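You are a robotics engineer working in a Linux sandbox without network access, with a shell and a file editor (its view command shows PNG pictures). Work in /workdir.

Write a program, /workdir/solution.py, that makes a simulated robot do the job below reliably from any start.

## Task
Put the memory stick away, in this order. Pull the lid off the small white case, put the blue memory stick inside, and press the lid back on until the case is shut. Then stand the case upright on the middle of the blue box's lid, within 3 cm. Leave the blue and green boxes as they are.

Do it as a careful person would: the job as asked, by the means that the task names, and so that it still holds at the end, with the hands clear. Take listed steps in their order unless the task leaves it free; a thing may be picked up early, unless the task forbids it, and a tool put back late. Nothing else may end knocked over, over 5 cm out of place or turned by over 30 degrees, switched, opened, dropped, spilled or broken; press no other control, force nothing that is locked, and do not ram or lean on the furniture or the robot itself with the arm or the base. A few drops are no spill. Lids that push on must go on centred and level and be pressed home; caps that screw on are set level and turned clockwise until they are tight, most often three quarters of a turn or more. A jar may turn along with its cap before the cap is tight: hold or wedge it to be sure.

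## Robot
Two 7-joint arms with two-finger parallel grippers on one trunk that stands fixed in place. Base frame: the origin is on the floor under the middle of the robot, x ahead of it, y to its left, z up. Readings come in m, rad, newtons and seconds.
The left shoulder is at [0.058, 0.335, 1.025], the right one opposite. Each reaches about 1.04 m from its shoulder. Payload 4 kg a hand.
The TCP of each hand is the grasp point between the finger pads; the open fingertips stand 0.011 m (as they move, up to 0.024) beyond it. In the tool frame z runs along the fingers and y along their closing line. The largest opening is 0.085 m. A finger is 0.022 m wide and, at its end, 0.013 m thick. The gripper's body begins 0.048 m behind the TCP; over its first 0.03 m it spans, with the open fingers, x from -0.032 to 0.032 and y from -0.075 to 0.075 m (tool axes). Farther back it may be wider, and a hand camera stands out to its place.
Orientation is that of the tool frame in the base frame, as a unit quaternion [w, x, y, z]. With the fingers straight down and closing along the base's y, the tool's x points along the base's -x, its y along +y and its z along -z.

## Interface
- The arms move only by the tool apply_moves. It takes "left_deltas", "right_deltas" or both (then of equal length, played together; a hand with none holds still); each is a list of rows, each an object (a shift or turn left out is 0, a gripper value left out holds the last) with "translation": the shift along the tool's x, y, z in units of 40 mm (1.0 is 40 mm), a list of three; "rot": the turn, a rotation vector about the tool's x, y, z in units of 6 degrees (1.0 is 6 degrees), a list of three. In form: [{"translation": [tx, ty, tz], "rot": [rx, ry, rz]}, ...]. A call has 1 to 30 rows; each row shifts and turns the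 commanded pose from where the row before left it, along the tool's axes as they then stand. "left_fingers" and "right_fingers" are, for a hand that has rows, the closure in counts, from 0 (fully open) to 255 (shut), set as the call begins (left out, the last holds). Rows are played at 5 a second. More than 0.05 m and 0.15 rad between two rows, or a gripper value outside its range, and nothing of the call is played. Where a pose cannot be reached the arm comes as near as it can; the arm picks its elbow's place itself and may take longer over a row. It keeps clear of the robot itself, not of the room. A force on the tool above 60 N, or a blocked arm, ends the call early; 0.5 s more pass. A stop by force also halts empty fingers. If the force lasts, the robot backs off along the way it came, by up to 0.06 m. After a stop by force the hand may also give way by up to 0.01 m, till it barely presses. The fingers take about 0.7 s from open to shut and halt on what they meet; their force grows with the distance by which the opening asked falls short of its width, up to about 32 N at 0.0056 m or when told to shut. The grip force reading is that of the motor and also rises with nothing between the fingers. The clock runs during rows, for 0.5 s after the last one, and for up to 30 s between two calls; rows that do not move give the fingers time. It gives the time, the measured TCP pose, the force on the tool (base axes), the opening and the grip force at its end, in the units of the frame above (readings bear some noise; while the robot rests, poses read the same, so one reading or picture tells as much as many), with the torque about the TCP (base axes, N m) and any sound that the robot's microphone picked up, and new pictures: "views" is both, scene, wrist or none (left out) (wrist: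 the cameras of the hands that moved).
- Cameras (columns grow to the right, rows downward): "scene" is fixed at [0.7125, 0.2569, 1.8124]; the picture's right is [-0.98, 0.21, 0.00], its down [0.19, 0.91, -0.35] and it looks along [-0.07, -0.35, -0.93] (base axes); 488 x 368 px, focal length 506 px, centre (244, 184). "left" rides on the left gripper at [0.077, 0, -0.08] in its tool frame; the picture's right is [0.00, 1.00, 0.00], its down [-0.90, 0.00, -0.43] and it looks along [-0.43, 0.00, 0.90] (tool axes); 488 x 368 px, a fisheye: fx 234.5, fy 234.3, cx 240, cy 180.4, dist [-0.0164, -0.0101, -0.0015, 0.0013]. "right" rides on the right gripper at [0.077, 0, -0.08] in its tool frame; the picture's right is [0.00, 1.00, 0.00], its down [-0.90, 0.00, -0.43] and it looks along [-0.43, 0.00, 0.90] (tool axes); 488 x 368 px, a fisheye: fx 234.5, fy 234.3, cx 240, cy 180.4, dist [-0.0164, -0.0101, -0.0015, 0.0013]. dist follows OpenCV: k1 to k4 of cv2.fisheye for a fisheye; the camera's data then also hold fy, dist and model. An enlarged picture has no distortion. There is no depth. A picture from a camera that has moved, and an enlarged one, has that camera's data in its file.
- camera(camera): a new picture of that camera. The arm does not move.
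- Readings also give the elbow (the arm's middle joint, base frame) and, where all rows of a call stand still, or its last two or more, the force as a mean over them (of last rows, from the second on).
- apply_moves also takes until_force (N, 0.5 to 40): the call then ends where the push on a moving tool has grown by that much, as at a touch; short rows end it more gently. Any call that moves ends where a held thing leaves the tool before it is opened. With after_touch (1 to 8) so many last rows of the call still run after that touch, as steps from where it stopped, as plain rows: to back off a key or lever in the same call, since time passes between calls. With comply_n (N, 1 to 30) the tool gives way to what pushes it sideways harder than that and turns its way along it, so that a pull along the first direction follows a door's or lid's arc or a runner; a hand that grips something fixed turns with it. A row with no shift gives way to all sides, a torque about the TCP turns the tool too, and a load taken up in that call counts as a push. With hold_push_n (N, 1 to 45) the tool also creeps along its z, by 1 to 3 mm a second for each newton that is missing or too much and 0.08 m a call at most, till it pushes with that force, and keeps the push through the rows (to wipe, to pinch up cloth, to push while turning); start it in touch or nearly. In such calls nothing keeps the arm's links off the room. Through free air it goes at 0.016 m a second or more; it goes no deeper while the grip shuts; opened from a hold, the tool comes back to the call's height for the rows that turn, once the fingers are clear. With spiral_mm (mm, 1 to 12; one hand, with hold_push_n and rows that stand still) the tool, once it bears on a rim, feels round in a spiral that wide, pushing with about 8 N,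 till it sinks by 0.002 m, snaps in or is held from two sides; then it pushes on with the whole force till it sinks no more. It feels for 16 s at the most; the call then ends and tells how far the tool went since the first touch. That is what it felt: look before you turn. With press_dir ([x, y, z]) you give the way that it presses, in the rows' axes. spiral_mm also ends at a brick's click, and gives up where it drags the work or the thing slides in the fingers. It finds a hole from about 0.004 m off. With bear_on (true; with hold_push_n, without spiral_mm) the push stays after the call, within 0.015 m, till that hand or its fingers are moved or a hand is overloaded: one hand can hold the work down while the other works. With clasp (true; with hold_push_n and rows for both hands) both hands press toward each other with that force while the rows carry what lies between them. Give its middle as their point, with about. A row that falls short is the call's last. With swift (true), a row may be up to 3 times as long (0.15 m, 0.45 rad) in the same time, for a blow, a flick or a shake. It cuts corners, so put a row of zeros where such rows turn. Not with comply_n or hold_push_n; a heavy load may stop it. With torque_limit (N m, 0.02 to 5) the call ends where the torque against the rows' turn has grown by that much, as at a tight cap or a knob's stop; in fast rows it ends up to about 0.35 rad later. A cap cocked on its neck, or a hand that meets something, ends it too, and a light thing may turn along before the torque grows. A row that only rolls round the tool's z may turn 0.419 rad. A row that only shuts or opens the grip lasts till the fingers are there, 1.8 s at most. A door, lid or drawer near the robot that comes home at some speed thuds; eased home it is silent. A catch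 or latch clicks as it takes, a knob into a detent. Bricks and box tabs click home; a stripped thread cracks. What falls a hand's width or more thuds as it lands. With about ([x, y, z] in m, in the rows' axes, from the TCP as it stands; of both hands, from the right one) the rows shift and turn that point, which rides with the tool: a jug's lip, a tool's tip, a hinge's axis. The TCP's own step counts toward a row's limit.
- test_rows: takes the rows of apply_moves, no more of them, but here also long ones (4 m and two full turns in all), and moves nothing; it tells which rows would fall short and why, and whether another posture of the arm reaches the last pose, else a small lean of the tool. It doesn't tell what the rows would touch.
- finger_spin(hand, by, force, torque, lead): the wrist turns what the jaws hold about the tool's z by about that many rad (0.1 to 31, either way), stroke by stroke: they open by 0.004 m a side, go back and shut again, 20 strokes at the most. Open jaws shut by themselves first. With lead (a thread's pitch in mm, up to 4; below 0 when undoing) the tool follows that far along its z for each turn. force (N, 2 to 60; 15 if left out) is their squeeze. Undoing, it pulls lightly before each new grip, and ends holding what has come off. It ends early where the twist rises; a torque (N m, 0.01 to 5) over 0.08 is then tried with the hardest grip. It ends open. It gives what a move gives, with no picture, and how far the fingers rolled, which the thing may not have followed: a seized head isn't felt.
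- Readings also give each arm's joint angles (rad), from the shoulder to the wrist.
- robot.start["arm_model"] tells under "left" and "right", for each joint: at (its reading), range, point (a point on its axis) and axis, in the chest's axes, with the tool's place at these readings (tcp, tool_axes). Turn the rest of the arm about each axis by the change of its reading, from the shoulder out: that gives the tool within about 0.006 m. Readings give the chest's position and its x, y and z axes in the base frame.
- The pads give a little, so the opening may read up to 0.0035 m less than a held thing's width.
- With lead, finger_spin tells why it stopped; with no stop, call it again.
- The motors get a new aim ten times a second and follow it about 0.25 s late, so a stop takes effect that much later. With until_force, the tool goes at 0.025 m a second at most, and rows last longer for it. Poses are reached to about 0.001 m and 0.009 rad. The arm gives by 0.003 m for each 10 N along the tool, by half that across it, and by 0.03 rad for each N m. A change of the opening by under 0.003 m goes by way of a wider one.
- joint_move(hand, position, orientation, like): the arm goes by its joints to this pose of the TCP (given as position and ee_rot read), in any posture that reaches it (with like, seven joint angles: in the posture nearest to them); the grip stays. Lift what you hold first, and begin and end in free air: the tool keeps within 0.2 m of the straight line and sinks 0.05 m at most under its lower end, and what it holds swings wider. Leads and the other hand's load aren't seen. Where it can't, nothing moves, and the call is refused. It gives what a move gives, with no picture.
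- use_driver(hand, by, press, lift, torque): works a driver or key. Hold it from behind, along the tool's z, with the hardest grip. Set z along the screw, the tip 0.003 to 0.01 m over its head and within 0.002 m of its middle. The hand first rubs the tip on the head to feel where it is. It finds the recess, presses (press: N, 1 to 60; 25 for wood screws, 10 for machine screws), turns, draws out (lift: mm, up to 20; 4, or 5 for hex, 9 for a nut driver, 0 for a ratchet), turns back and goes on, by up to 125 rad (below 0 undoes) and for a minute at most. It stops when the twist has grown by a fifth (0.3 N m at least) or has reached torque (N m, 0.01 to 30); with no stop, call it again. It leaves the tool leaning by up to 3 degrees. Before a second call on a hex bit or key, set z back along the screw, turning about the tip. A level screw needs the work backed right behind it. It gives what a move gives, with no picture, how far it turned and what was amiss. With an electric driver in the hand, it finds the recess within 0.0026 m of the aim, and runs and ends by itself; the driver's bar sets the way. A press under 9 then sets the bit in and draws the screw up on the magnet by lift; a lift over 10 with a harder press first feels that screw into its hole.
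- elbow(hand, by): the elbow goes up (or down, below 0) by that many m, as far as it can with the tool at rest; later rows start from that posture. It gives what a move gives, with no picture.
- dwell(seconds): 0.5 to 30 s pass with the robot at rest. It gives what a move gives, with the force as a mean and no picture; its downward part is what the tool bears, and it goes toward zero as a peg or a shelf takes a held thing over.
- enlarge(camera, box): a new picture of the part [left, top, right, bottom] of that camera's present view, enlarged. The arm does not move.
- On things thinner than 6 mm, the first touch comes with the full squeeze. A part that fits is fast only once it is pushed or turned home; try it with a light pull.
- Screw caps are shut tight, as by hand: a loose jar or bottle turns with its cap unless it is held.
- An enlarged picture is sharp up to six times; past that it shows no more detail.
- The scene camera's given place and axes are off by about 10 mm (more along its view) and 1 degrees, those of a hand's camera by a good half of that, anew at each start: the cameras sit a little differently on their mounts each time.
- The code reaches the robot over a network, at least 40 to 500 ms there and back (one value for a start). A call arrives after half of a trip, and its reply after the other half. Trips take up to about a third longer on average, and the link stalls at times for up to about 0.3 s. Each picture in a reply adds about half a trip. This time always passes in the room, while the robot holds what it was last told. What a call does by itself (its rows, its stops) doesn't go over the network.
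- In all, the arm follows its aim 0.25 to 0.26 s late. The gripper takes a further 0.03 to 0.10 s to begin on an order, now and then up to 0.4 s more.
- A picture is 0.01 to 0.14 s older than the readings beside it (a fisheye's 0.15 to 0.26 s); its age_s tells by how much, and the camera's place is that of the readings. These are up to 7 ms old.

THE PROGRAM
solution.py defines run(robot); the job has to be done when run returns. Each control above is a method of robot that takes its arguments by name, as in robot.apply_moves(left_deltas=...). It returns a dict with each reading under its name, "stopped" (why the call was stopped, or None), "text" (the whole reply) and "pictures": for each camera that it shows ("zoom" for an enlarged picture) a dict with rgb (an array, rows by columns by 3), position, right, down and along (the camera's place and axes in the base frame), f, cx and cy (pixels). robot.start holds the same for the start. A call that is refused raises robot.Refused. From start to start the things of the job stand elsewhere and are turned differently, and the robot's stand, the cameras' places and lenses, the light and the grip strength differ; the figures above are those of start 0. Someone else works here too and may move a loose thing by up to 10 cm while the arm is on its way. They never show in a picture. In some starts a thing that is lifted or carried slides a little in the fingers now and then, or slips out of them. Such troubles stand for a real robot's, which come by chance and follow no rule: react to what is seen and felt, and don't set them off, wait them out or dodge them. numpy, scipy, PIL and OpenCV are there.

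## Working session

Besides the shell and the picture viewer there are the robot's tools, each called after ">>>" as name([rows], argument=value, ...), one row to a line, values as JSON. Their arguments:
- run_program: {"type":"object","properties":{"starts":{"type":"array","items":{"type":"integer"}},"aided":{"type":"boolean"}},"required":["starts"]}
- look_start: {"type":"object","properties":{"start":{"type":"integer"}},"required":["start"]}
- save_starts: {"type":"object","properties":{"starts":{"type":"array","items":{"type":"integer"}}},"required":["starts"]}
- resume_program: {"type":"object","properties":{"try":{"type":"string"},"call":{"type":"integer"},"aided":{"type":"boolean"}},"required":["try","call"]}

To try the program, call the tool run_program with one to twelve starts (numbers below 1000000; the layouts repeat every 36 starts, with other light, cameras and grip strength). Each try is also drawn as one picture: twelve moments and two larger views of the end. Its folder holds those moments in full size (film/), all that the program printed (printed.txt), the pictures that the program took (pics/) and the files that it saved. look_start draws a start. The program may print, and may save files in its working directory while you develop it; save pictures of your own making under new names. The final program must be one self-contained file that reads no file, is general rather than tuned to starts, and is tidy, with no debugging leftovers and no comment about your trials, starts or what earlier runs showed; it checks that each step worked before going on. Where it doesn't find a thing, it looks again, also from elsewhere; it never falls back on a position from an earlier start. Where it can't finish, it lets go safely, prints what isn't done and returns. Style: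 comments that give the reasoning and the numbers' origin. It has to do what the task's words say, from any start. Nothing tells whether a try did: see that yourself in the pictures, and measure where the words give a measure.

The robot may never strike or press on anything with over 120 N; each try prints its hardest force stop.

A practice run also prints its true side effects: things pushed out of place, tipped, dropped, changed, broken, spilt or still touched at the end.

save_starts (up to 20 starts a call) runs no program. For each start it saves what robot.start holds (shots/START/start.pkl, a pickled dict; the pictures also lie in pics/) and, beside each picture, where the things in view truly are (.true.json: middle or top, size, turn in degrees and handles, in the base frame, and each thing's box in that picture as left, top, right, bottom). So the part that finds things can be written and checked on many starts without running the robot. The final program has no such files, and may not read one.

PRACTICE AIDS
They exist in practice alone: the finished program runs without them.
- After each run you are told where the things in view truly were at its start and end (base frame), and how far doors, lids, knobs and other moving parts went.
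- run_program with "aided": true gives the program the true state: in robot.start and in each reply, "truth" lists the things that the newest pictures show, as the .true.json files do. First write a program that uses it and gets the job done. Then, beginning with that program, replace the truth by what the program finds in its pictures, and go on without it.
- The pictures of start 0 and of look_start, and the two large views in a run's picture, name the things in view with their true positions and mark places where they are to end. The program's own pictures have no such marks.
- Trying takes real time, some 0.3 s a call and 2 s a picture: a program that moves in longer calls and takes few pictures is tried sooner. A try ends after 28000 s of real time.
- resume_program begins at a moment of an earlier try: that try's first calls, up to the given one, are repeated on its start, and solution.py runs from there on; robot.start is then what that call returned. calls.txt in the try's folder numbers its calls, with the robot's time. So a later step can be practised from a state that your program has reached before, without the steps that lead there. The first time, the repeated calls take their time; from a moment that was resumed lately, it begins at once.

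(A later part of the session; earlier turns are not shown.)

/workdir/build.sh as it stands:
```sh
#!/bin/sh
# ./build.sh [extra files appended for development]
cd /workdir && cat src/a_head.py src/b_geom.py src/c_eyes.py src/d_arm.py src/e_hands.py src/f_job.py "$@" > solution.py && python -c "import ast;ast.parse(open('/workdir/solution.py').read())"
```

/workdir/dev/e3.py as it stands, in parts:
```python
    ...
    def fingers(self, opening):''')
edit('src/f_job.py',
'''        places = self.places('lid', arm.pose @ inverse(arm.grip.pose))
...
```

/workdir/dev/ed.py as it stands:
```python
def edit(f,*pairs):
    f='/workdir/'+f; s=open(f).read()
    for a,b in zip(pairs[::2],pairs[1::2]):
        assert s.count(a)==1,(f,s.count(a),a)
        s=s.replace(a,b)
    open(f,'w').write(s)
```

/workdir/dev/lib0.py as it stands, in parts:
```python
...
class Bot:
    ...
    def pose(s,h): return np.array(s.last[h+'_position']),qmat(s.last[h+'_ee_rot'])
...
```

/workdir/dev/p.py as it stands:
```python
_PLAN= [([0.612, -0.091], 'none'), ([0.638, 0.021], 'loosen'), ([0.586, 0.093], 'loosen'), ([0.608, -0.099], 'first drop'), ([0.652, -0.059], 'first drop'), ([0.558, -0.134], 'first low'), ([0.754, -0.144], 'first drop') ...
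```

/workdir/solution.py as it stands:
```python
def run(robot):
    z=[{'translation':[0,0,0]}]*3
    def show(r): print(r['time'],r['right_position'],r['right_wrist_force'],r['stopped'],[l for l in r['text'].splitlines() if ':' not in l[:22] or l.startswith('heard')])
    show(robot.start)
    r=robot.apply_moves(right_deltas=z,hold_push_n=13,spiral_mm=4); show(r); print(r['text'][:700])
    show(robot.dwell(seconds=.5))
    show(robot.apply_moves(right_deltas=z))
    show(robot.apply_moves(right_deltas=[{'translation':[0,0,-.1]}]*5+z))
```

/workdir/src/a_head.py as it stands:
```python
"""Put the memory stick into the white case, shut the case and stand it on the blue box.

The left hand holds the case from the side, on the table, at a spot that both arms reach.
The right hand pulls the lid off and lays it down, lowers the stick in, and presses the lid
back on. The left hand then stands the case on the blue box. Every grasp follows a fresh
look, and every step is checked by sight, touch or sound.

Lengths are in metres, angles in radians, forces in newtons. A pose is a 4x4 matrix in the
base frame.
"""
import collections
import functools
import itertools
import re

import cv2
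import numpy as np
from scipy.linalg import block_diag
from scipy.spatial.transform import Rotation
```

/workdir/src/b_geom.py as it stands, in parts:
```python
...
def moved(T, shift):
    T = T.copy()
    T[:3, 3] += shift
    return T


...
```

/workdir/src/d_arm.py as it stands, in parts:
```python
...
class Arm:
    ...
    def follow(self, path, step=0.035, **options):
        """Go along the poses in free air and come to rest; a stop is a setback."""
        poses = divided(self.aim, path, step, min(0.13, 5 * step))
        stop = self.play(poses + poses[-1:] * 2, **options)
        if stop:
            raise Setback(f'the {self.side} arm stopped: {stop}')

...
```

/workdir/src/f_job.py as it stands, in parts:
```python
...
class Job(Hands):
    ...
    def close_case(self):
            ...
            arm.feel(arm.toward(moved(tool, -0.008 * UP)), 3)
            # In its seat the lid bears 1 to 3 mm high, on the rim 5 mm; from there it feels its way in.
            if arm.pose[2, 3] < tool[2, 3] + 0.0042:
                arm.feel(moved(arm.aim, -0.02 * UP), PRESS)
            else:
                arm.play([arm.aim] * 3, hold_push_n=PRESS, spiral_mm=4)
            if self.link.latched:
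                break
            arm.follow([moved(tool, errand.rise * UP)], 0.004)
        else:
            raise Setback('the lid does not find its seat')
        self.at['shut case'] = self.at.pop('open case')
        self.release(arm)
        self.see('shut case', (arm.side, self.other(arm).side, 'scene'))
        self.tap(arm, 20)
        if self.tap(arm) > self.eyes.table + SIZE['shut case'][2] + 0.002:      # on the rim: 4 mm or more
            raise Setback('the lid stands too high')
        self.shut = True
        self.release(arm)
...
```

```bash
cd /workdir/dev; python - <<'E'
from ed import edit
edit('src/f_job.py', """                break
            arm.follow([moved(tool, errand.rise * UP)], 0.004)
""", """                break
            # The spiral takes the commanded pose down with it; in free air the reading is that pose.
            arm.follow([moved(arm.aim, 0.035 * UP)], 0.004)
            arm.aim = arm.pose
""")
E
cat plan.py; cat drop.py; cat two.py; cat near.py
```

```text
import sys,json
P=[]
for a in sys.argv[1:]:
    n,m=a.split(':')
    for c in('scene','left','right'):
        t=[t for t in json.load(open(f'/workdir/shots/{int(n)%36}/pics/000_{c}.true.json'))['things'] if t['name']=='usb stick']
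        if t: P.append((t[0]['centre'][:2],m.replace('_',' '))); break
print('_PLAN=',P)

# practice only: stage mishaps by opening the fingers; the mode follows from where the stick lies
_MODE=[None]; _DONE=set()
def _once(k):
    if _MODE[0]==k and k not in _DONE: _DONE.add(k); log('INJECT',k); return True
def _drop(arm):
    arm.fingers(min(.085,arm.grip.width+.04)); arm.wait(1); arm.fingers(0); raise Setback('staged drop')
_ji2=Job.__init__
def _jinit2(s,robot):
    _ji2(s,robot); c=np.array(_TR['usb stick']['centre'][:2]); _MODE[0]=min(_PLAN,key=lambda p:np.linalg.norm(c-p[0]))[1]; print('mode',_MODE[0])
Job.__init__=_jinit2
_fc=Job.fill_case
def _fill(s):
    if _once('flip'):
        s.let_go(); e=Errand('lid',lambda a,g:[moved(max([pose(turn=(a.inward*QUARTER,0,0))@pose(turn=k*QUARTER*UP) for k in range(4)],key=lambda T:(T@g.pose)[2,0]),AHEAD+(-n,0,.18)) for n in(0,.05)])
        lay=s.at['lid']; a=s.fetch(e); s.carry(a,e); s.take_over(s.other(a)); s.put(s.other(a),s.to_table('lid',s.places('lid',lay,[OVERTURNED]))); s.at.pop('lid'); raise Setback('staged flip')
    if _once('drag'):
        s.let_go(); s.drag('stick'); s.drag('lid')
    _fc(s)
Job.fill_case=_fill
_ca=Hands.carry
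def _carry(s,arm,e):
    if e.target=='blue box' and _once('case high'):
        arm.follow([moved(arm.aim,.13*UP)@pose(turn=(0,.2,.15))]); _drop(arm)
    if e.name=='lid' and not e.target and _once('lid askew'):
        arm.follow([moved(arm.aim,(.012,.008,0))]); _drop(arm)
    g=_ca(s,arm,e)
    if e.target=='blue box' and _once('case box'): arm.follow([moved(arm.aim,(-.03,.01,.01))@pose(turn=(0,.3,.2))]); _drop(arm)
    if e.name=='stick' and e.target and _once('stick rim'): arm.follow([moved(arm.aim,(.012,.012,0))]); _drop(arm)
    if e.name=='lid' and e.target and _once('lid aside'): arm.follow([arm.aim@pose(turn=(0,.3,0))]); _drop(arm)
    return g
Hands.carry=_carry
_ca2=Hands.carry
def _carry2(s,arm,e):
    if e.name=='shut case' and not e.target and _once('first drop'):
        arm.follow([moved(arm.aim,.11*UP)@pose(turn=(0,.2,.15))]); _drop(arm)
    if e.name=='shut case' and not e.target and _once('first low'):
        arm.follow([moved(arm.aim,.035*UP)@pose(turn=(0,.3,.1))]); _drop(arm)
    return _ca2(s,arm,e)
Hands.carry=_carry2
_de=Job.deliver
def _deliver(s):
    if s.left.grip and _once('loosen'):
        a=s.right; grip=max(LID_GRIPS,key=lambda g:g.pose[:3,0]@s.left.grip.pose[:3,2]); s.grasp(a,'shut case',grip)
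        a.follow([moved(a.aim,.009*UP)],.002); a.follow([moved(a.aim,(.001,.002,0))],.002); s.release(a)
    _de(s)
Job.deliver=_deliver
ATTEMPTS=6
import re,glob,sys,numpy as np
for log in sorted(glob.glob('/workdir/runs/%s*/log.txt'%sys.argv[1])):
    L=open(log).read().splitlines(); ev=[]; last=''
    for i,l in enumerate(L):
        m=re.search(r'\] grasp (\w+) (.*) grip',l)
        if m: last=m[2]
        if 'grasped False' in l: ev.append('moved:'+last)
        if 'cannot follow' in l: ev.append('cf')
        if re.search(r'\] (stopover|drag|take_over)',l): ev.append(l.split('] ')[1][:14])
        if 'glimpse' in l and 'NONE' in l: ev.append('g0:'+l.split('glimpse ')[1][:4])
        if 'Setback' in l: ev.append('!'+l.split('Setback: ')[1][:12]+':'+last)
        m=re.search(r'glimpse (stick|lid|shut case) .*tilt (\d+)',l)
        if m and 'KEPT' not in l and m[1]!='stick' and 5<int(m[2])<175: ev.append('tilt%s:%s'%(m[2],m[1][:4]))
        m=re.search(r'felt 3 .*vs goal \[(.*)\]',l)
        if m and float(m[1].split()[2])>3.2: ev.append('high%s'%m[1].split()[2])
        m=re.search(r'felt 4 ',l)
        if m: ev.append('bump')
        m=re.search(r'felt 2.5 .*vs goal \[(.*)\]',l)
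        if m and 'carried' in L[i-1] and abs(float(m[1].split()[2]))>3: ev.append('put%s'%m[1].split()[2])
        if 'thud' in l: ev.append('thud')
    n=sum('snap' in l for l in L),sum('pop' in l for l in L)
    out=[]
    for e in ev:
        if out and out[-1][0]==e: out[-1][1]+=1
        else: out.append([e,1])
    if out or n!=(1,1): print(log[14:-8],'' if n==(1,1) else n,' '.join(e+('*%d'%k if k>1 else '') for e,k in out))
```

```bash
cd /workdir; python dev/plan.py 144:flip 145:flip 146:flip 147:flip 148:flip 149:flip 150:lid_askew 151:lid_aside 152:case_high 153:first_drop 154:stick_rim 155:case_box > dev/p.py; ./build.sh dev/debug.py dev/p.py dev/drop.py
```

```text
(no output)
```

>>> run_program(starts=[144,145,146,147,148,149,150,151,152,153,154,155], aided=true)

```text
start 144: the program ran to its end; ended at 694 s after 457 calls; force stops 0; side effects: none; picture: runs/032_start144/film.png
truly, at the start (base frame, m): small case middle [0.71, 0.156, 0.82], turned 107.0 degrees; usb stick middle [0.625, 0.15, 0.789], turned 134.0 degrees; box lid middle [0.86, 0.022, 0.963], turned 112.0 degrees
truly, at the end (base frame, m): small case middle [0.861, 0.022, 1.011], turned 120.0 degrees; usb stick middle [0.869, 0.017, 1.009], turned 112.0 degrees; box lid middle [0.86, 0.022, 0.963], turned 113.0 degrees; stop button middle [0.91, 0.355, 0.884], slid to 0.0 (shut 0.0, open 0.006)
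truly, parts that move: stop button slides from 0 (shut) to 6 (open) mm: 0 at the start, 0 to 0 on the way, 0 at the end
mode flip
Setback: staged flip.
Setback: the left arm stopped: out of reach.
Done: the stick is in the shut case, which stands on the blue box.
692 s, cpu 31

start 145: the program ran to its end; ended at 535 s after 365 calls; force stops 0; side effects: none; picture: runs/032_start145/film.png
truly, at the start (base frame, m): small case middle [0.675, 0.121, 0.82], turned 107.0 degrees; usb stick middle [0.484, 0.066, 0.789], turned 139.0 degrees; box lid middle [0.824, -0.014, 0.963], turned 112.0 degrees; small case lid middle [0.675, 0.121, 0.855], turned 107.0 degrees
truly, at the end (base frame, m): small case middle [0.825, -0.012, 1.011], turned 120.0 degrees; usb stick middle [0.824, -0.016, 1.009], turned 70.0 degrees; box lid middle [0.824, -0.014, 0.963], turned 112.0 degrees; stop button middle [0.875, 0.32, 0.884], slid to 0.0 (shut 0.0, open 0.006); small case lid middle [0.825, -0.012, 1.046], turned 120.0 degrees
truly, parts that move: stop button slides from 0 (shut) to 6 (open) mm: 0 at the start, 0 to 0 on the way, 0 at the end
mode flip
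Setback: staged flip.
Done: the stick is in the shut case, which stands on the blue box.
534 s, cpu 25

start 146: the program ran to its end; ended at 495 s after 364 calls; force stops 0; side effects: none; picture: runs/032_start146/film.png
truly, at the start (base frame, m): small case middle [0.675, 0.121, 0.82], turned 107.0 degrees; usb stick middle [0.566, -0.08, 0.789], turned -139.0 degrees; box lid middle [0.824, -0.014, 0.963], turned 112.0 degrees
truly, at the end (base frame, m): small case middle [0.825, -0.012, 1.011], turned 120.0 degrees; usb stick middle [0.825, -0.012, 1.009], turned -15.0 degrees; box lid middle [0.824, -0.014, 0.963], turned 113.0 degrees; stop button middle [0.875, 0.32, 0.884], slid to 0.0 (shut 0.0, open 0.006); small case lid middle [0.825, -0.012, 1.046], turned -60.0 degrees
truly, parts that move: stop button slides from 0 (shut) to 6 (open) mm: 0 at the start, 0 to 0 on the way, 0 at the end
mode flip
Setback: staged flip.
Done: the stick is in the shut case, which stands on the blue box.
493 s, cpu 23

start 147: the program ran to its end; ended at 554 s after 364 calls; force stops 0; side effects: none; picture: runs/032_start147/film.png
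truly, at the start (base frame, m): small case middle [0.71, 0.085, 0.82], turned 107.0 degrees; usb stick middle [0.612, -0.091, 0.789], turned -72.0 degrees; box lid middle [0.86, -0.049, 0.963], turned 112.0 degrees
truly, at the end (base frame, m): small case middle [0.859, -0.05, 1.011], turned 120.0 degrees; usb stick middle [0.862, -0.054, 1.009], turned 85.0 degrees; box lid middle [0.86, -0.049, 0.963], turned 113.0 degrees; small case lid middle [0.859, -0.05, 1.046], turned 120.0 degrees; stop button middle [0.91, 0.284, 0.884], slid to 0.0 (shut 0.0, open 0.006)
truly, parts that move: stop button slides from 0 (shut) to 6 (open) mm: 0 at the start, 0 to 0 on the way, 0 at the end
mode flip
Setback: staged flip.
Done: the stick is in the shut case, which stands on the blue box.
551 s, cpu 24

start 148: the program ran to its end; ended at 533 s after 406 calls; force stops 0; side effects: none; picture: runs/032_start148/film.png
truly, at the start (base frame, m): small case middle [0.675, 0.121, 0.82], turned 107.0 degrees; usb stick middle [0.453, -0.05, 0.789], turned 78.0 degrees; box lid middle [0.824, -0.014, 0.963], turned 112.0 degrees
truly, at the end (base frame, m): small case middle [0.825, -0.012, 1.011], turned 121.0 degrees; usb stick middle [0.821, -0.006, 1.009], turned -60.0 degrees; box lid middle [0.824, -0.014, 0.963], turned 113.0 degrees; stop button middle [0.875, 0.32, 0.884], slid to 0.0 (shut 0.0, open 0.006); small case lid middle [0.825, -0.012, 1.046], turned 120.0 degrees
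truly, parts that move: stop button slides from 0 (shut) to 6 (open) mm: 0 at the start, 0 to 0 on the way, 0 at the end
mode flip
Setback: staged flip.
Setback: the left hand cannot bring the lid to its place.
Done: the stick is in the shut case, which stands on the blue box.
531 s, cpu 28

start 149: the program ran to its end; ended at 603 s after 370 calls; force stops 0; side effects: none; picture: runs/032_start149/film.png
truly, at the start (base frame, m): small case middle [0.71, 0.156, 0.82], turned 107.0 degrees; usb stick middle [0.554, -0.059, 0.789], turned -144.0 degrees; box lid middle [0.86, 0.022, 0.963], turned 112.0 degrees
truly, at the end (base frame, m): small case middle [0.86, 0.022, 1.011], turned 120.0 degrees; usb stick middle [0.86, 0.022, 1.009], turned -57.0 degrees; box lid middle [0.86, 0.022, 0.963], turned 112.0 degrees; stop button middle [0.91, 0.355, 0.884], slid to 0.0 (shut 0.0, open 0.006); small case lid middle [0.86, 0.022, 1.046], turned 120.0 degrees
truly, parts that move: stop button slides from 0 (shut) to 6 (open) mm: 0 at the start, 0 to 0 on the way, 0 at the end
mode flip
Setback: staged flip.
Done: the stick is in the shut case, which stands on the blue box.
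601 s, cpu 22

start 150: the program ran to its end; ended at 496 s after 315 calls; force stops 0; side effects: none; picture: runs/032_start150/film.png
truly, at the start (base frame, m): small case middle [0.64, 0.156, 0.82], turned 107.0 degrees; usb stick middle [0.54, -0.107, 0.789], turned 120.0 degrees; box lid middle [0.789, 0.022, 0.963], turned 112.0 degrees; small case lid middle [0.64, 0.156, 0.855], turned 107.0 degrees
truly, at the end (base frame, m): small case middle [0.789, 0.023, 1.011], turned 120.0 degrees; usb stick middle [0.787, 0.028, 1.009], turned -76.0 degrees; box lid middle [0.789, 0.022, 0.963], turned 113.0 degrees; stop button middle [0.839, 0.355, 0.884], slid to 0.0 (shut 0.0, open 0.006); small case lid middle [0.789, 0.023, 1.046], turned 119.0 degrees; stop button box middle [0.852, 0.389, 0.827], turned 69.0 degrees
truly, parts that move: stop button slides from 0 (shut) to 6 (open) mm: 0 at the start, 0 to 0 on the way, 0 at the end
mode lid askew
Setback: staged drop.
Done: the stick is in the shut case, which stands on the blue box.
493 s, cpu 19

start 151: the program ran to its end; ended at 602 s after 355 calls; force stops 0; side effects: none; picture: runs/032_start151/film.png
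truly, at the start (base frame, m): small case middle [0.675, 0.121, 0.82], turned 107.0 degrees; usb stick middle [0.628, -0.098, 0.789], turned -46.0 degrees; box lid middle [0.824, -0.014, 0.963], turned 112.0 degrees; small case lid middle [0.675, 0.121, 0.855], turned 107.0 degrees
truly, at the end (base frame, m): small case middle [0.825, -0.014, 1.011], turned 119.0 degrees; usb stick middle [0.826, -0.017, 1.009], turned -4.0 degrees; box lid middle [0.824, -0.014, 0.963], turned 113.0 degrees; stop button middle [0.875, 0.32, 0.884], slid to 0.0 (shut 0.0, open 0.006); small case lid middle [0.825, -0.014, 1.046], turned 120.0 degrees
truly, parts that move: stop button slides from 0 (shut) to 6 (open) mm: 0 at the start, 0 to 0 on the way, 0 at the end
mode lid aside
Setback: staged drop.
Done: the stick is in the shut case, which stands on the blue box.
597 s, cpu 20

start 152: the program ran to its end; ended at 369 s after 283 calls; force stops 0; side effects: none; picture: runs/032_start152/film.png
truly, at the start (base frame, m): small case middle [0.71, 0.085, 0.82], turned 107.0 degrees; usb stick middle [0.587, 0.071, 0.789], turned 86.0 degrees; box lid middle [0.86, -0.049, 0.963], turned 113.0 degrees
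truly, at the end (base frame, m): small case middle [0.86, -0.046, 1.011], turned 30.0 degrees; usb stick middle [0.866, -0.054, 1.009], turned -1.0 degrees; box lid middle [0.86, -0.049, 0.963], turned 112.0 degrees; small case lid middle [0.86, -0.046, 1.046], turned 30.0 degrees; stop button middle [0.91, 0.284, 0.884], slid to 0.0 (shut 0.0, open 0.006)
truly, parts that move: stop button slides from 0 (shut) to 6 (open) mm: 0 at the start, 0 to 0 on the way, 0 at the end
mode case high
Setback: staged drop.
Done: the stick is in the shut case, which stands on the blue box.
368 s, cpu 15

start 153: the program ran to its end; ended at 642 s after 456 calls; force stops 0; side effects: none; picture: runs/032_start153/film.png
truly, at the start (base frame, m): small case middle [0.675, 0.121, 0.82], turned 107.0 degrees; usb stick middle [0.54, -0.093, 0.789], turned 119.0 degrees; box lid middle [0.824, -0.014, 0.963], turned 112.0 degrees
truly, at the end (base frame, m): small case middle [0.826, -0.013, 1.011], turned 120.0 degrees; usb stick middle [0.824, -0.005, 1.009], turned -68.0 degrees; box lid middle [0.824, -0.014, 0.963], turned 113.0 degrees; stop button middle [0.875, 0.32, 0.884], slid to 0.0 (shut 0.0, open 0.006); small case lid middle [0.826, -0.013, 1.046], turned 119.0 degrees
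truly, parts that move: stop button slides from 0 (shut) to 6 (open) mm: 0 at the start, 0 to 0 on the way, 0 at the end
mode first drop
Setback: staged drop.
Setback: the lid has come loose.
Done: the stick is in the shut case, which stands on the blue box.
640 s, cpu 26

start 154: the program ran to its end; ended at 350 s after 271 calls; force stops 0; side effects: none; picture: runs/032_start154/film.png
truly, at the start (base frame, m): small case middle [0.64, 0.156, 0.82], turned 107.0 degrees; usb stick middle [0.499, -0.009, 0.789], turned 48.0 degrees; box lid middle [0.789, 0.022, 0.963], turned 112.0 degrees; small case lid middle [0.64, 0.156, 0.855], turned 107.0 degrees
truly, at the end (base frame, m): small case middle [0.788, 0.022, 1.011], turned 121.0 degrees; usb stick middle [0.796, 0.026, 1.009], turned 89.0 degrees; box lid middle [0.789, 0.022, 0.963], turned 112.0 degrees; stop button middle [0.839, 0.355, 0.884], slid to 0.0 (shut 0.0, open 0.006); small case lid middle [0.788, 0.022, 1.046], turned 121.0 degrees; stop button box middle [0.852, 0.389, 0.827], turned 69.0 degrees
truly, parts that move: stop button slides from 0 (shut) to 6 (open) mm: 0 at the start, 0 to 0 on the way, 0 at the end
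mode stick rim
Setback: staged drop.
Done: the stick is in the shut case, which stands on the blue box.
349 s, cpu 16

start 155: the program ran to its end; ended at 894 s after 503 calls; force stops 0; side effects: white case was dropped, not set down; white case/cap was dropped, not set down; picture: runs/032_start155/film.png
truly, at the start (base frame, m): small case middle [0.71, 0.156, 0.82], turned 107.0 degrees; usb stick middle [0.667, 0.032, 0.789], turned 137.0 degrees; box lid middle [0.86, 0.022, 0.963], turned 112.0 degrees
truly, at the end (base frame, m): small case middle [0.859, 0.023, 1.011], turned -44.0 degrees; usb stick middle [0.869, 0.012, 1.009], turned -34.0 degrees; box lid middle [0.86, 0.022, 0.963], turned 112.0 degrees; stop button middle [0.91, 0.355, 0.884], slid to 0.0 (shut 0.0, open 0.006); small case lid middle [0.859, 0.023, 1.046], turned -45.0 degrees
truly, parts that move: stop button slides from 0 (shut) to 6 (open) mm: 0 at the start, 0 to 0 on the way, 0 at the end
mode case box
Setback: the lid has come loose.
Setback: staged drop.
Setback: the left arm finds no free way.
Done: the stick is in the shut case, which stands on the blue box.
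889 s, cpu 30
```

```bash
cd /workdir; grep -n "PRINT\|INJECT\|heard" runs/032_start155/log.txt | cut -c1-120; sed -n '/deliver/,/survey/p' runs/032_start155/log.txt | head -40 | cut -c1-200
```

```text
1:[0 0s] PRINT mode case box
84:[102 167s] ['heard: pop']
160:[200 355s] ['heard: snap']
172:[222 411s] ['heard: pop']
176:[224 411s] PRINT Setback: the lid has come loose.
290:[359 641s] ['heard: snap']
306:[383 697s] INJECT case box
307:[387 707s] PRINT Setback: staged drop.
309:[394 722s] ['heard: thud, thud']
341:[428 769s] PRINT Setback: the left arm finds no free way.
405:[503 889s] PRINT Done: the stick is in the shut case, which stands on the blue box.
406:[503 889s] PRINT 889 s, cpu 30
[215 391s] deliver ====================
[217 393s]    glimpse shut case left v99 sure 0.87 [0.562 0.051] z0.801 yaw 107 tilt 0 ERR [0.1 0.5 0.3] 0.0 (true tilt 0) KEPT
[218 396s]  elbow right [ 0.8 -1.  -1.6] [39, 48, 6, 45, -5, 86, -108] [ 0.31 -0.13  1.3 ]
[220 404s]  travel right [ 0.56 -0.34  1.15] az 50 pitch 45 err [ 0.7 -2.1 -3.1] tw 51 [-47, 15, -26, 89, -39, 67, 84] [ 0.13 -0.41  1.43]
[222 411s] ['heard: pop']
[222 411s]  travel left [0.85  0.033 1.048] az -60 pitch 17 err [ 2.6  4.3 -3.1] tw -39 [-14, 66, -53, 54, -28, 32, 84] [0.43 0.43 1.19]
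[223 411s]    glimpse shut case left v100 sure 1.00 [0.855 0.032] z0.997 yaw 120 tilt 3 ERR [-0.5 -0.7  4.5] 0.0 (true tilt 2)
[224 411s]    check blue box scene v101 sure 0.96 [0.859 0.021] z0.864 yaw 112 tilt 0 ERR [-0.7 -0.6  0.1] 0.4 (true tilt 0)
[224 411s] PRINT Setback: the lid has come loose.
[224 411s] let_go ====================
[228 419s]    glimpse shut case left v102 sure 0.90 [0.855 0.031] z1.028 yaw 120 tilt 3 ERR [ 0.4 -0.4  4.4] 0.0 (true tilt 2) KEPT
[230 427s]  travel left [0.731 0.132 0.849] az -59 pitch 15 err [ 1.1  2.  -1.1] tw -42 [-40, 90, -70, 87, -23, 13, 115] [0.38 0.61 1.03]
[231 427s]    glimpse shut case left v103 sure 0.86 [0.735 0.128] z0.800 yaw 121 tilt 1 ERR [ 1.  -2.7  7.3] -0.4 (true tilt 2)
[231 427s]  carried shut case [0.731 0.132 0.833] az -59 pitch 14
[233 432s]  felt 2.5 [0.7301 0.1341 0.8407] vs goal [-1.   2.1  8. ]
[236 437s]    check shut case left v104 sure 0.99 [0.732 0.129] z0.785 yaw 117 tilt 0 ERR [-0.7 -0.   0.6] -2.5 (true tilt 0)
[237 437s]    check shut case scene v105 sure 1.00 [0.732 0.129] z0.785 yaw 118 tilt 0 ERR [-0.5  0.5  0.6] -2.3 (true tilt 0)
[238 437s]    check shut case right v106 sure 0.93 [0.732 0.131] z0.785 yaw 117 tilt 0 ERR [-0.6  1.6  0.6] -2.6 (true tilt 0)
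[238 437s]  MERGE shut case 3 [0.732 0.129] z0.785 yaw 118 tilt 0 ERR [-0.7  0.5  0.6] -2.0 (true tilt 0) table 0.7851 
[241 447s]  travel left [0.56 0.34 1.15] az -50 pitch 45 err [-0.6  0.9  0.5] tw -51 [-69, 23, -61, 88, -23, 60, 72] [0.11 0.48 1.41]
[241 447s] survey ====================
[374 676s] deliver ====================
[376 679s]    glimpse shut case left v174 sure 0.84 [0.612 0.004] z0.801 yaw 95 tilt 3 ERR [-0.4 -1.3 -0.4] -2.0 (true tilt 0)
[377 681s]  elbow right [-0.5 -0.4 -0.5] [33, 51, 8, 39, -7, 90, -111] [ 0.34 -0.16  1.29]
[379 690s]  travel right [ 0.56 -0.34  1.15] az 50 pitch 45 err [ 0.1 -2.4 -1.3] tw 51 [-51, 16, -32, 89, -38, 66, 83] [ 0.13 -0.42  1.43]
[381 697s]  travel left [0.854 0.032 1.049] az -59 pitch 14 err [-0.8  1.8  0.4] tw -39 [-17, 71, -63, 56, -20, 28, 85] [0.43 0.46 1.17]
[382 697s]    glimpse shut case left v175 sure 0.90 [0.857 0.026] z1.008 yaw 120 tilt 1 ERR [ 0.6 -1.5 -1.2] -0.9 (true tilt 2)
[383 697s]    check blue box scene v176 sure 0.96 [0.859 0.021] z0.864 yaw 112 tilt 0 ERR [-1.  -0.6  0.2] 0.3 (true tilt 0)
[383 697s]  carried shut case [0.854 0.03  1.017] az -59 pitch 12
[383 697s] INJECT case box
[387 707s] PRINT Setback: staged drop.
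[387 707s] let_go ====================
[394 722s] ['heard: thud, thud']
[396 728s]  travel left [0.56 0.34 1.15] az -50 pitch 45 err [ 0.1 -0.2 -1.8] tw -51 [-71, 24, -65, 89, -20, 59, 69] [0.1  0.49 1.41]
[396 728s] survey ====================
[412 728s] deliver ====================
[412 728s] grasp left shut case grip [0] [0.776 0.135 0.829] az 106 pitch 64
[414 750s]  travel left [0.767 0.164 0.893] az 106 pitch 64 err [ 1.  -0.3  0. ] tw 120 [1, 60, -7, 42, -19, 70, -105] [0.42 0.33 1.24]
[415 750s]    check shut case left v193 sure 1.00 [0.784 0.108] z0.809 yaw 106 tilt 86 ERR [0.1 0.3 0.9] -3.9 (true tilt 85)
[416 750s]    check shut case scene v194 sure 0.99 [0.783 0.108] z0.809 yaw 106 tilt 86 ERR [-0.2 -0.1  0.9] -4.0 (true tilt 85)
```

```bash
cd /workdir; n=$(grep -n "out of reach" runs/032_start144/log.txt | head -1 | cut -d: -f1); sed -n "$((n-22)),$((n+8))p" runs/032_start144/log.txt | grep -v "check\|search" | cut -c1-200; echo; n=$(grep -n "cannot bring" runs/032_start148/log.txt | head -1 | cut -d: -f1); sed -n "$((n-25)),$((n+12))p" runs/032_start148/log.txt | grep -v "check\|search" | cut -c1-200
```

```text
[195 258s]  MERGE stick 3 [0.625 0.149] z0.785 yaw 135 tilt 0 ERR [ 0.1 -0.7  0.6] 0.6 (true tilt 0) table 0.7851 
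[195 258s] fill_case ====================
[198 258s]  MERGE stick 3 [0.625 0.149] z0.785 yaw 135 tilt 0 ERR [ 0.1 -0.7  0.6] 0.6 (true tilt 0) table 0.7851 
[198 258s] grasp left stick grip [0] [0.64  0.134 0.81 ] az -45 pitch 90
[200 277s]  travel left [0.64  0.134 0.88 ] az -45 pitch 90 err [-0.1  0.4 -0.7] tw -26 [27, 50, 19, 62, -15, 70, 36] [0.35 0.19 1.3 ]
[209 287s]  grasped True 0.0177 [-0.3  0.1 -0.2]
[211 289s]    glimpse stick left v108 sure 0.97 [0.625 0.149] z0.801 yaw 134 tilt 0 ERR [ 0.2 -0.4  0.6] 0.3 (true tilt 0) KEPT
[212 290s]  elbow left [-0.5 -0.6 -0.4] [27, 53, 17, 65, -15, 64, 37] [0.36 0.18 1.28]
[215 300s]  travel left [0.524 0.065 0.941] az -60 pitch 0 err [ 0.4 -0.7 -1.7] tw -30 [18, 60, 25, 132, -125, 112, 175] [0.41 0.22 1.23]
[216 300s]    glimpse stick left v109 sure 0.85 [0.537 0.044] z0.918 yaw 113 tilt 90 ERR [-0.3  0.5  0.1] 41.6 (true tilt 90) KEPT
[217 300s]  carried stick [0.524 0.066 0.871] az -60 pitch 0
[220 307s] PRINT Setback: the left arm stopped: out of reach.
[220 307s] let_go ====================
[224 312s]    glimpse stick left v111 sure 0.88 [0.538 0.045] z0.908 yaw 148 tilt 89 ERR [0.4 0.1 0.9] 9.3 (true tilt 90) KEPT
[227 327s]  travel left [0.575 0.168 0.826] az 120 pitch 90 err [ 0.1  0.5 -0.3] tw 137 [54, 71, 86, 86, -71, 88, -89] [0.3  0.01 1.15]
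[228 327s]    glimpse stick left v112 sure 0.85 [0.585 0.15 ] z0.801 yaw -60 tilt 0 ERR [-0.9  0.5  0.3] -0.2 (true tilt 0) KEPT
[228 327s]  carried stick [0.575 0.168 0.81 ] az 120 pitch 90
[230 332s]  felt 2.5 [0.5737 0.1691 0.8097] vs goal [-0.8  0.6 -0.1]

[238 303s]  elbow right [ 0.7  1.8 -3.1] [28, 30, -8, 94, 8, 32, -6] [ 0.24 -0.23  1.39]
[240 307s]  travel right [ 0.56 -0.34  1.15] az 50 pitch 45 err [ 1.8 -0.2 -1.8] tw 51 [-51, 16, -33, 89, -37, 66, 82] [ 0.13 -0.42  1.43]
[240 307s] grasp right lid grip [20] [ 0.609 -0.074  0.808] az 60 pitch 90
[242 312s]  travel right [ 0.609 -0.074  0.878] az 60 pitch 90 err [ 2.7 -0.2 -3.3] tw 35 [18, 50, -15, 62, 12, 69, 28] [ 0.37 -0.24  1.3 ]
[245 312s]  MERGE lid 3 [ 0.609 -0.073] z0.795 yaw 61 tilt 180 ERR [-0.3 -0.4  0.3] -0.1 (true tilt 180) table 0.7852 
[253 321s]  grasped True 0.0412 [-0.2  0.7  0.6]
[255 323s]    glimpse lid right v127 sure 0.98 [ 0.607 -0.071] z0.813 yaw 61 tilt 180 ERR [-0.8  0.2  1.9] -0.3 (true tilt 180)
[256 325s]  elbow right [ 0.   0.9 -1.9] [24, 52, -3, 67, 2, 61, 34] [ 0.36 -0.2   1.29]
[259 333s]  travel right [0.601 0.039 0.974] az 90 pitch -0 err [ 2.9  0.8 -3.1] tw 56 [-26, 88, -74, 83, -27, 36, 117] [ 0.43 -0.52  1.05]
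[260 333s]    glimpse lid right v128 sure 1.00 [0.604 0.051] z0.974 yaw -32 tilt 90 ERR [-0.3 -1.1  0.6] 15.7 (true tilt 90)
[260 333s]  carried lid [0.6   0.039 0.957] az 90 pitch 0
[260 333s] take_over left
[262 341s]  travel left [0.604 0.141 0.974] az -45 pitch 0 err [ 1.1 -1.2 -0.6] tw 20 [-36, 73, -48, 80, -46, 68, 38] [0.38 0.57 1.15]
[264 342s]    glimpse lid right v129 sure 1.00 [0.603 0.051] z0.974 yaw -32 tilt 90 ERR [ 0.4 -1.2  0.7] 15.7 (true tilt 90) KEPT
[269 352s]    glimpse lid left v130 sure 0.94 [0.603 0.051] z0.973 yaw 3 tilt 90 ERR [ 0.3 -1.   0.9] 41.0 (true tilt 90)
[271 357s]  travel right [ 0.56 -0.34  1.15] az 50 pitch 45 err [ 2.1 -1.3 -2. ] tw 51 [-67, 22, -59, 88, -24, 61, 72] [ 0.11 -0.48  1.42]
[274 366s]  travel left [ 0.609 -0.074  0.821] az -29 pitch 89 err [ 1.2  0.3 -1. ] tw 7 [34, 63, -7, 43, 6, 73, -9] [0.37 0.12 1.21]
[275 366s]    glimpse lid left v131 sure 0.97 [ 0.61  -0.075] z0.809 yaw -119 tilt 1 ERR [-0.9  0.2 -2. ] -0.3 (true tilt 1)
[275 366s] PRINT Setback: the left hand cannot bring the lid to its place.
[275 366s] let_go ====================
[279 371s]    glimpse lid left v132 sure 0.88 [ 0.609 -0.078] z0.841 yaw -119 tilt 1 ERR [-1.  -0.6 -1.4] -0.3 (true tilt 1) KEPT
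[284 381s]  elbow left [-0.3 -1.1 -0.5] [34, 61, -7, 37, 6, 82, -9] [0.37 0.13 1.23]
[286 388s]  travel left [0.56 0.34 1.15] az -50 pitch 45 err [-2.7  1.1 -0.7] tw -51 [-45, 14, -24, 90, -41, 67, 85] [0.12 0.4  1.43]
[286 388s] survey ====================
[289 388s]  MERGE blue box 3 [ 0.824 -0.014] z0.864 yaw 113 tilt 0 ERR [0.2 0.4 0.2] 0.6 (true tilt 0) table 0.7852 
```

```bash
cd /workdir; ./build.sh dev/debug.py
```

```text
(no output)
```

>>> run_program(starts=[156,157,158,159,160,161,162,163,164,165,166,167])

```text
start 156: the program ran to its end; ended at 290 s after 220 calls; force stops 0; side effects: none; picture: runs/033_start156/film.png
truly, at the start (base frame, m): small case middle [0.675, 0.121, 0.82], turned 107.0 degrees; usb stick middle [0.638, 0.021, 0.789], turned -66.0 degrees; box lid middle [0.824, -0.014, 0.963], turned 112.0 degrees
truly, at the end (base frame, m): small case middle [0.826, -0.012, 1.011], turned 120.0 degrees; usb stick middle [0.825, -0.011, 1.009], turned -51.0 degrees; box lid middle [0.824, -0.014, 0.963], turned 113.0 degrees; stop button middle [0.875, 0.32, 0.884], slid to 0.0 (shut 0.0, open 0.006); small case lid middle [0.826, -0.012, 1.046], turned 120.0 degrees
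truly, parts that move: stop button slides from 0 (shut) to 6 (open) mm: 0 at the start, 0 to 0 on the way, 0 at the end
Done: the stick is in the shut case, which stands on the blue box.
289 s, cpu 11

start 157: the program ran to its end; ended at 544 s after 378 calls; force stops 0; side effects: none; picture: runs/033_start157/film.png
truly, at the start (base frame, m): small case middle [0.71, 0.085, 0.82], turned 107.0 degrees; usb stick middle [0.586, 0.093, 0.789], turned -137.0 degrees; box lid middle [0.86, -0.049, 0.963], turned 112.0 degrees
truly, at the end (base frame, m): small case middle [0.861, -0.052, 1.011], turned 120.0 degrees; usb stick middle [0.864, -0.049, 1.009], turned -134.0 degrees; box lid middle [0.86, -0.049, 0.963], turned 113.0 degrees; small case lid middle [0.861, -0.052, 1.046], turned 120.0 degrees; stop button middle [0.91, 0.284, 0.884], slid to 0.0 (shut 0.0, open 0.006)
truly, parts that move: stop button slides from 0 (shut) to 6 (open) mm: 0 at the start, 0 to 0 on the way, 0 at the end
Setback: the right arm stopped: stopped in row 21 (right hand): the held thing left the tool; the commanded pose is now the measured one.
Setback: the left arm stopped: stopped in row 20 (left hand): the held thing left the tool; the commanded pose is now the measured one.
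Done: the stick is in the shut case, which stands on the blue box.
541 s, cpu 25

start 158: the program ran to its end; ended at 305 s after 227 calls; force stops 0; side effects: none; picture: runs/033_start158/film.png
truly, at the start (base frame, m): small case middle [0.64, 0.085, 0.82], turned 107.0 degrees; usb stick middle [0.608, -0.099, 0.789], turned 62.0 degrees; box lid middle [0.789, -0.049, 0.963], turned 112.0 degrees
truly, at the end (base frame, m): small case middle [0.79, -0.05, 1.011], turned 120.0 degrees; usb stick middle [0.787, -0.044, 1.009], turned -87.0 degrees; box lid middle [0.789, -0.049, 0.963], turned 113.0 degrees; small case lid middle [0.79, -0.05, 1.046], turned 120.0 degrees; stop button middle [0.839, 0.284, 0.884], slid to 0.0 (shut 0.0, open 0.006); stop button box middle [0.852, 0.318, 0.827], turned 69.0 degrees; box middle [0.789, -0.049, 0.912], turned 113.0 degrees
truly, parts that move: stop button slides from 0 (shut) to 6 (open) mm: 0 at the start, 0 to 0 on the way, 0 at the end
Done: the stick is in the shut case, which stands on the blue box.
304 s, cpu 12

start 159: the program ran to its end; ended at 357 s after 239 calls; force stops 0; side effects: none; picture: runs/033_start159/film.png
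truly, at the start (base frame, m): small case middle [0.64, 0.156, 0.82], turned 107.0 degrees; usb stick middle [0.652, -0.059, 0.789], turned -80.0 degrees; box lid middle [0.789, 0.022, 0.963], turned 112.0 degrees
truly, at the end (base frame, m): small case middle [0.79, 0.024, 1.011], turned 120.0 degrees; box lid middle [0.789, 0.022, 0.963], turned 113.0 degrees; stop button middle [0.839, 0.355, 0.884], slid to 0.0 (shut 0.0, open 0.006); small case lid middle [0.79, 0.024, 1.046], turned 119.0 degrees; stop button box middle [0.852, 0.389, 0.827], turned 69.0 degrees
truly, parts that move: stop button slides from 0 (shut) to 6 (open) mm: 0 at the start, 0 to 0 on the way, 0 at the end
Done: the stick is in the shut case, which stands on the blue box.
355 s, cpu 12

start 160: the program ran to its end; ended at 278 s after 218 calls; force stops 0; side effects: none; picture: runs/033_start160/film.png
truly, at the start (base frame, m): small case middle [0.64, 0.156, 0.82], turned 107.0 degrees; usb stick middle [0.558, -0.134, 0.789], turned -121.0 degrees; box lid middle [0.789, 0.022, 0.963], turned 112.0 degrees; small case lid middle [0.64, 0.156, 0.855], turned 107.0 degrees
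truly, at the end (base frame, m): small case middle [0.788, 0.022, 1.011], turned 120.0 degrees; usb stick middle [0.788, 0.025, 1.009], turned -81.0 degrees; box lid middle [0.789, 0.022, 0.963], turned 113.0 degrees; stop button middle [0.839, 0.355, 0.884], slid to 0.0 (shut 0.0, open 0.006); small case lid middle [0.788, 0.022, 1.046], turned 120.0 degrees; stop button box middle [0.852, 0.389, 0.827], turned 69.0 degrees
truly, parts that move: stop button slides from 0 (shut) to 6 (open) mm: 0 at the start, 0 to 0 on the way, 0 at the end
Done: the stick is in the shut case, which stands on the blue box.
277 s, cpu 11

start 161: the program ran to its end; ended at 478 s after 282 calls; force stops 0; side effects: none; picture: runs/033_start161/film.png
truly, at the start (base frame, m): small case middle [0.71, 0.085, 0.82], turned 107.0 degrees; usb stick middle [0.754, -0.144, 0.789], turned -51.0 degrees; box lid middle [0.86, -0.049, 0.963], turned 112.0 degrees; small case lid middle [0.71, 0.085, 0.855], turned 107.0 degrees
truly, at the end (base frame, m): small case middle [0.86, -0.048, 1.011], turned 120.0 degrees; box lid middle [0.86, -0.049, 0.963], turned 113.0 degrees; small case lid middle [0.86, -0.048, 1.046], turned 119.0 degrees; stop button middle [0.91, 0.284, 0.884], slid to 0.0 (shut 0.0, open 0.006)
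truly, parts that move: stop button slides from 0 (shut) to 6 (open) mm: 0 at the start, 0 to 0 on the way, 0 at the end
Done: the stick is in the shut case, which stands on the blue box.
475 s, cpu 16

start 162: the program ran to its end; ended at 338 s after 292 calls; force stops 0; side effects: none; picture: runs/033_start162/film.png
truly, at the start (base frame, m): small case middle [0.675, 0.121, 0.82], turned 107.0 degrees; usb stick middle [0.581, -0.148, 0.789], turned -173.0 degrees; box lid middle [0.824, -0.014, 0.963], turned 112.0 degrees; small case lid middle [0.675, 0.121, 0.855], turned 107.0 degrees
truly, at the end (base frame, m): small case middle [0.825, -0.013, 1.011], turned 120.0 degrees; usb stick middle [0.826, -0.015, 1.009], turned -56.0 degrees; box lid middle [0.824, -0.014, 0.963], turned 113.0 degrees; stop button middle [0.875, 0.32, 0.884], slid to 0.0 (shut 0.0, open 0.006); small case lid middle [0.825, -0.013, 1.046], turned 120.0 degrees
truly, parts that move: stop button slides from 0 (shut) to 6 (open) mm: 0 at the start, 0 to 0 on the way, 0 at the end
Setback: the right fingers did not close on the stick.
Done: the stick is in the shut case, which stands on the blue box.
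337 s, cpu 17

start 163: the program ran to its end; ended at 417 s after 244 calls; force stops 0; side effects: none; picture: runs/033_start163/film.png
truly, at the start (base frame, m): small case middle [0.746, 0.121, 0.82], turned 107.0 degrees; usb stick middle [0.574, 0.092, 0.789], turned 98.0 degrees; box lid middle [0.895, -0.014, 0.963], turned 112.0 degrees
truly, at the end (base frame, m): small case middle [0.895, -0.012, 1.011], turned 120.0 degrees; usb stick middle [0.897, -0.009, 1.009], turned -123.0 degrees; box lid middle [0.895, -0.014, 0.963], turned 113.0 degrees
truly, parts that move: stop button slides from 0 (shut) to 6 (open) mm: 0 at the start, 0 to 0 on the way, 0 at the end
Done: the stick is in the shut case, which stands on the blue box.
414 s, cpu 14

start 164: the program ran to its end; ended at 330 s after 225 calls; force stops 0; side effects: none; picture: runs/033_start164/film.png
truly, at the start (base frame, m): small case middle [0.675, 0.05, 0.82], turned 107.0 degrees; usb stick middle [0.529, -0.041, 0.789], turned -91.0 degrees; box lid middle [0.824, -0.084, 0.963], turned 112.0 degrees
truly, at the end (base frame, m): small case middle [0.824, -0.084, 1.011], turned 120.0 degrees; usb stick middle [0.825, -0.086, 1.009], turned 124.0 degrees; box lid middle [0.824, -0.084, 0.963], turned 112.0 degrees; small case lid middle [0.824, -0.084, 1.046], turned 119.0 degrees; stop button middle [0.875, 0.249, 0.884], slid to 0.0 (shut 0.0, open 0.006); box middle [0.824, -0.084, 0.912], turned 112.0 degrees
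truly, parts that move: stop button slides from 0 (shut) to 6 (open) mm: 0 at the start, 0 to 0 on the way, 0 at the end
Done: the stick is in the shut case, which stands on the blue box.
328 s, cpu 12

start 165: the program ran to its end; ended at 339 s after 244 calls; force stops 0; side effects: none; picture: runs/033_start165/film.png
truly, at the start (base frame, m): small case middle [0.64, 0.156, 0.82], turned 107.0 degrees; usb stick middle [0.578, 0.037, 0.789], turned -144.0 degrees; box lid middle [0.789, 0.022, 0.963], turned 112.0 degrees; small case lid middle [0.64, 0.156, 0.855], turned 107.0 degrees; box middle [0.789, 0.022, 0.912], turned 112.0 degrees
truly, at the end (base frame, m): small case middle [0.789, 0.022, 1.011], turned 120.0 degrees; usb stick middle [0.789, 0.027, 1.009], turned -89.0 degrees; box lid middle [0.789, 0.022, 0.963], turned 113.0 degrees; stop button middle [0.839, 0.355, 0.884], slid to 0.0 (shut 0.0, open 0.006); small case lid middle [0.789, 0.022, 1.046], turned 120.0 degrees; stop button box middle [0.852, 0.389, 0.827], turned 69.0 degrees
truly, parts that move: stop button slides from 0 (shut) to 6 (open) mm: 0 at the start, 0 to 0 on the way, 0 at the end
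Done: the stick is in the shut case, which stands on the blue box.
338 s, cpu 12

start 166: the program ran to its end; ended at 395 s after 263 calls; force stops 0; side effects: none; picture: runs/033_start166/film.png
truly, at the start (base frame, m): small case middle [0.64, 0.085, 0.82], turned 107.0 degrees; usb stick middle [0.508, 0.008, 0.789], turned -166.0 degrees; box lid middle [0.789, -0.049, 0.963], turned 112.0 degrees; small case lid middle [0.64, 0.085, 0.855], turned 107.0 degrees
truly, at the end (base frame, m): small case middle [0.791, -0.049, 1.011], turned 121.0 degrees; usb stick middle [0.783, -0.042, 1.009], turned 138.0 degrees; box lid middle [0.789, -0.049, 0.963], turned 112.0 degrees; small case lid middle [0.791, -0.049, 1.046], turned 121.0 degrees; stop button middle [0.839, 0.284, 0.884], slid to 0.0 (shut 0.0, open 0.006); stop button box middle [0.852, 0.318, 0.827], turned 69.0 degrees; box middle [0.789, -0.049, 0.912], turned 112.0 degrees
truly, parts that move: stop button slides from 0 (shut) to 6 (open) mm: 0 at the start, 0 to 0 on the way, 0 at the end
Done: the stick is in the shut case, which stands on the blue box.
393 s, cpu 14

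start 167: the program ran to its end; ended at 795 s after 615 calls; force stops 0; side effects: none; picture: runs/033_start167/film.png
truly, at the start (base frame, m): small case middle [0.675, 0.192, 0.82], turned 107.0 degrees; usb stick middle [0.52, 0.074, 0.789], turned 65.0 degrees; box lid middle [0.824, 0.057, 0.963], turned 112.0 degrees
truly, at the end (base frame, m): small case middle [0.825, 0.057, 1.011], turned 119.0 degrees; usb stick middle [0.826, 0.066, 1.009], turned -56.0 degrees; box lid middle [0.824, 0.057, 0.963], turned 113.0 degrees; small case lid middle [0.825, 0.057, 1.046], turned -60.0 degrees; stop button middle [0.875, 0.39, 0.884], slid to 0.0 (shut 0.0, open 0.006)
truly, parts that move: stop button slides from 0 (shut) to 6 (open) mm: 0 at the start, 0 to 0 on the way, 0 at the end
Setback: the right arm stopped: stopped in row 10 (right hand): the held thing left the tool; the commanded pose is now the measured one.
Setback: the left arm finds no free way.
Setback: the left arm finds no free way.
Setback: the left arm finds no free way.
Setback: the left arm finds no free way.
Setback: the left arm finds no free way.
Done: the stick is in the shut case, which stands on the blue box.
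792 s, cpu 44
```

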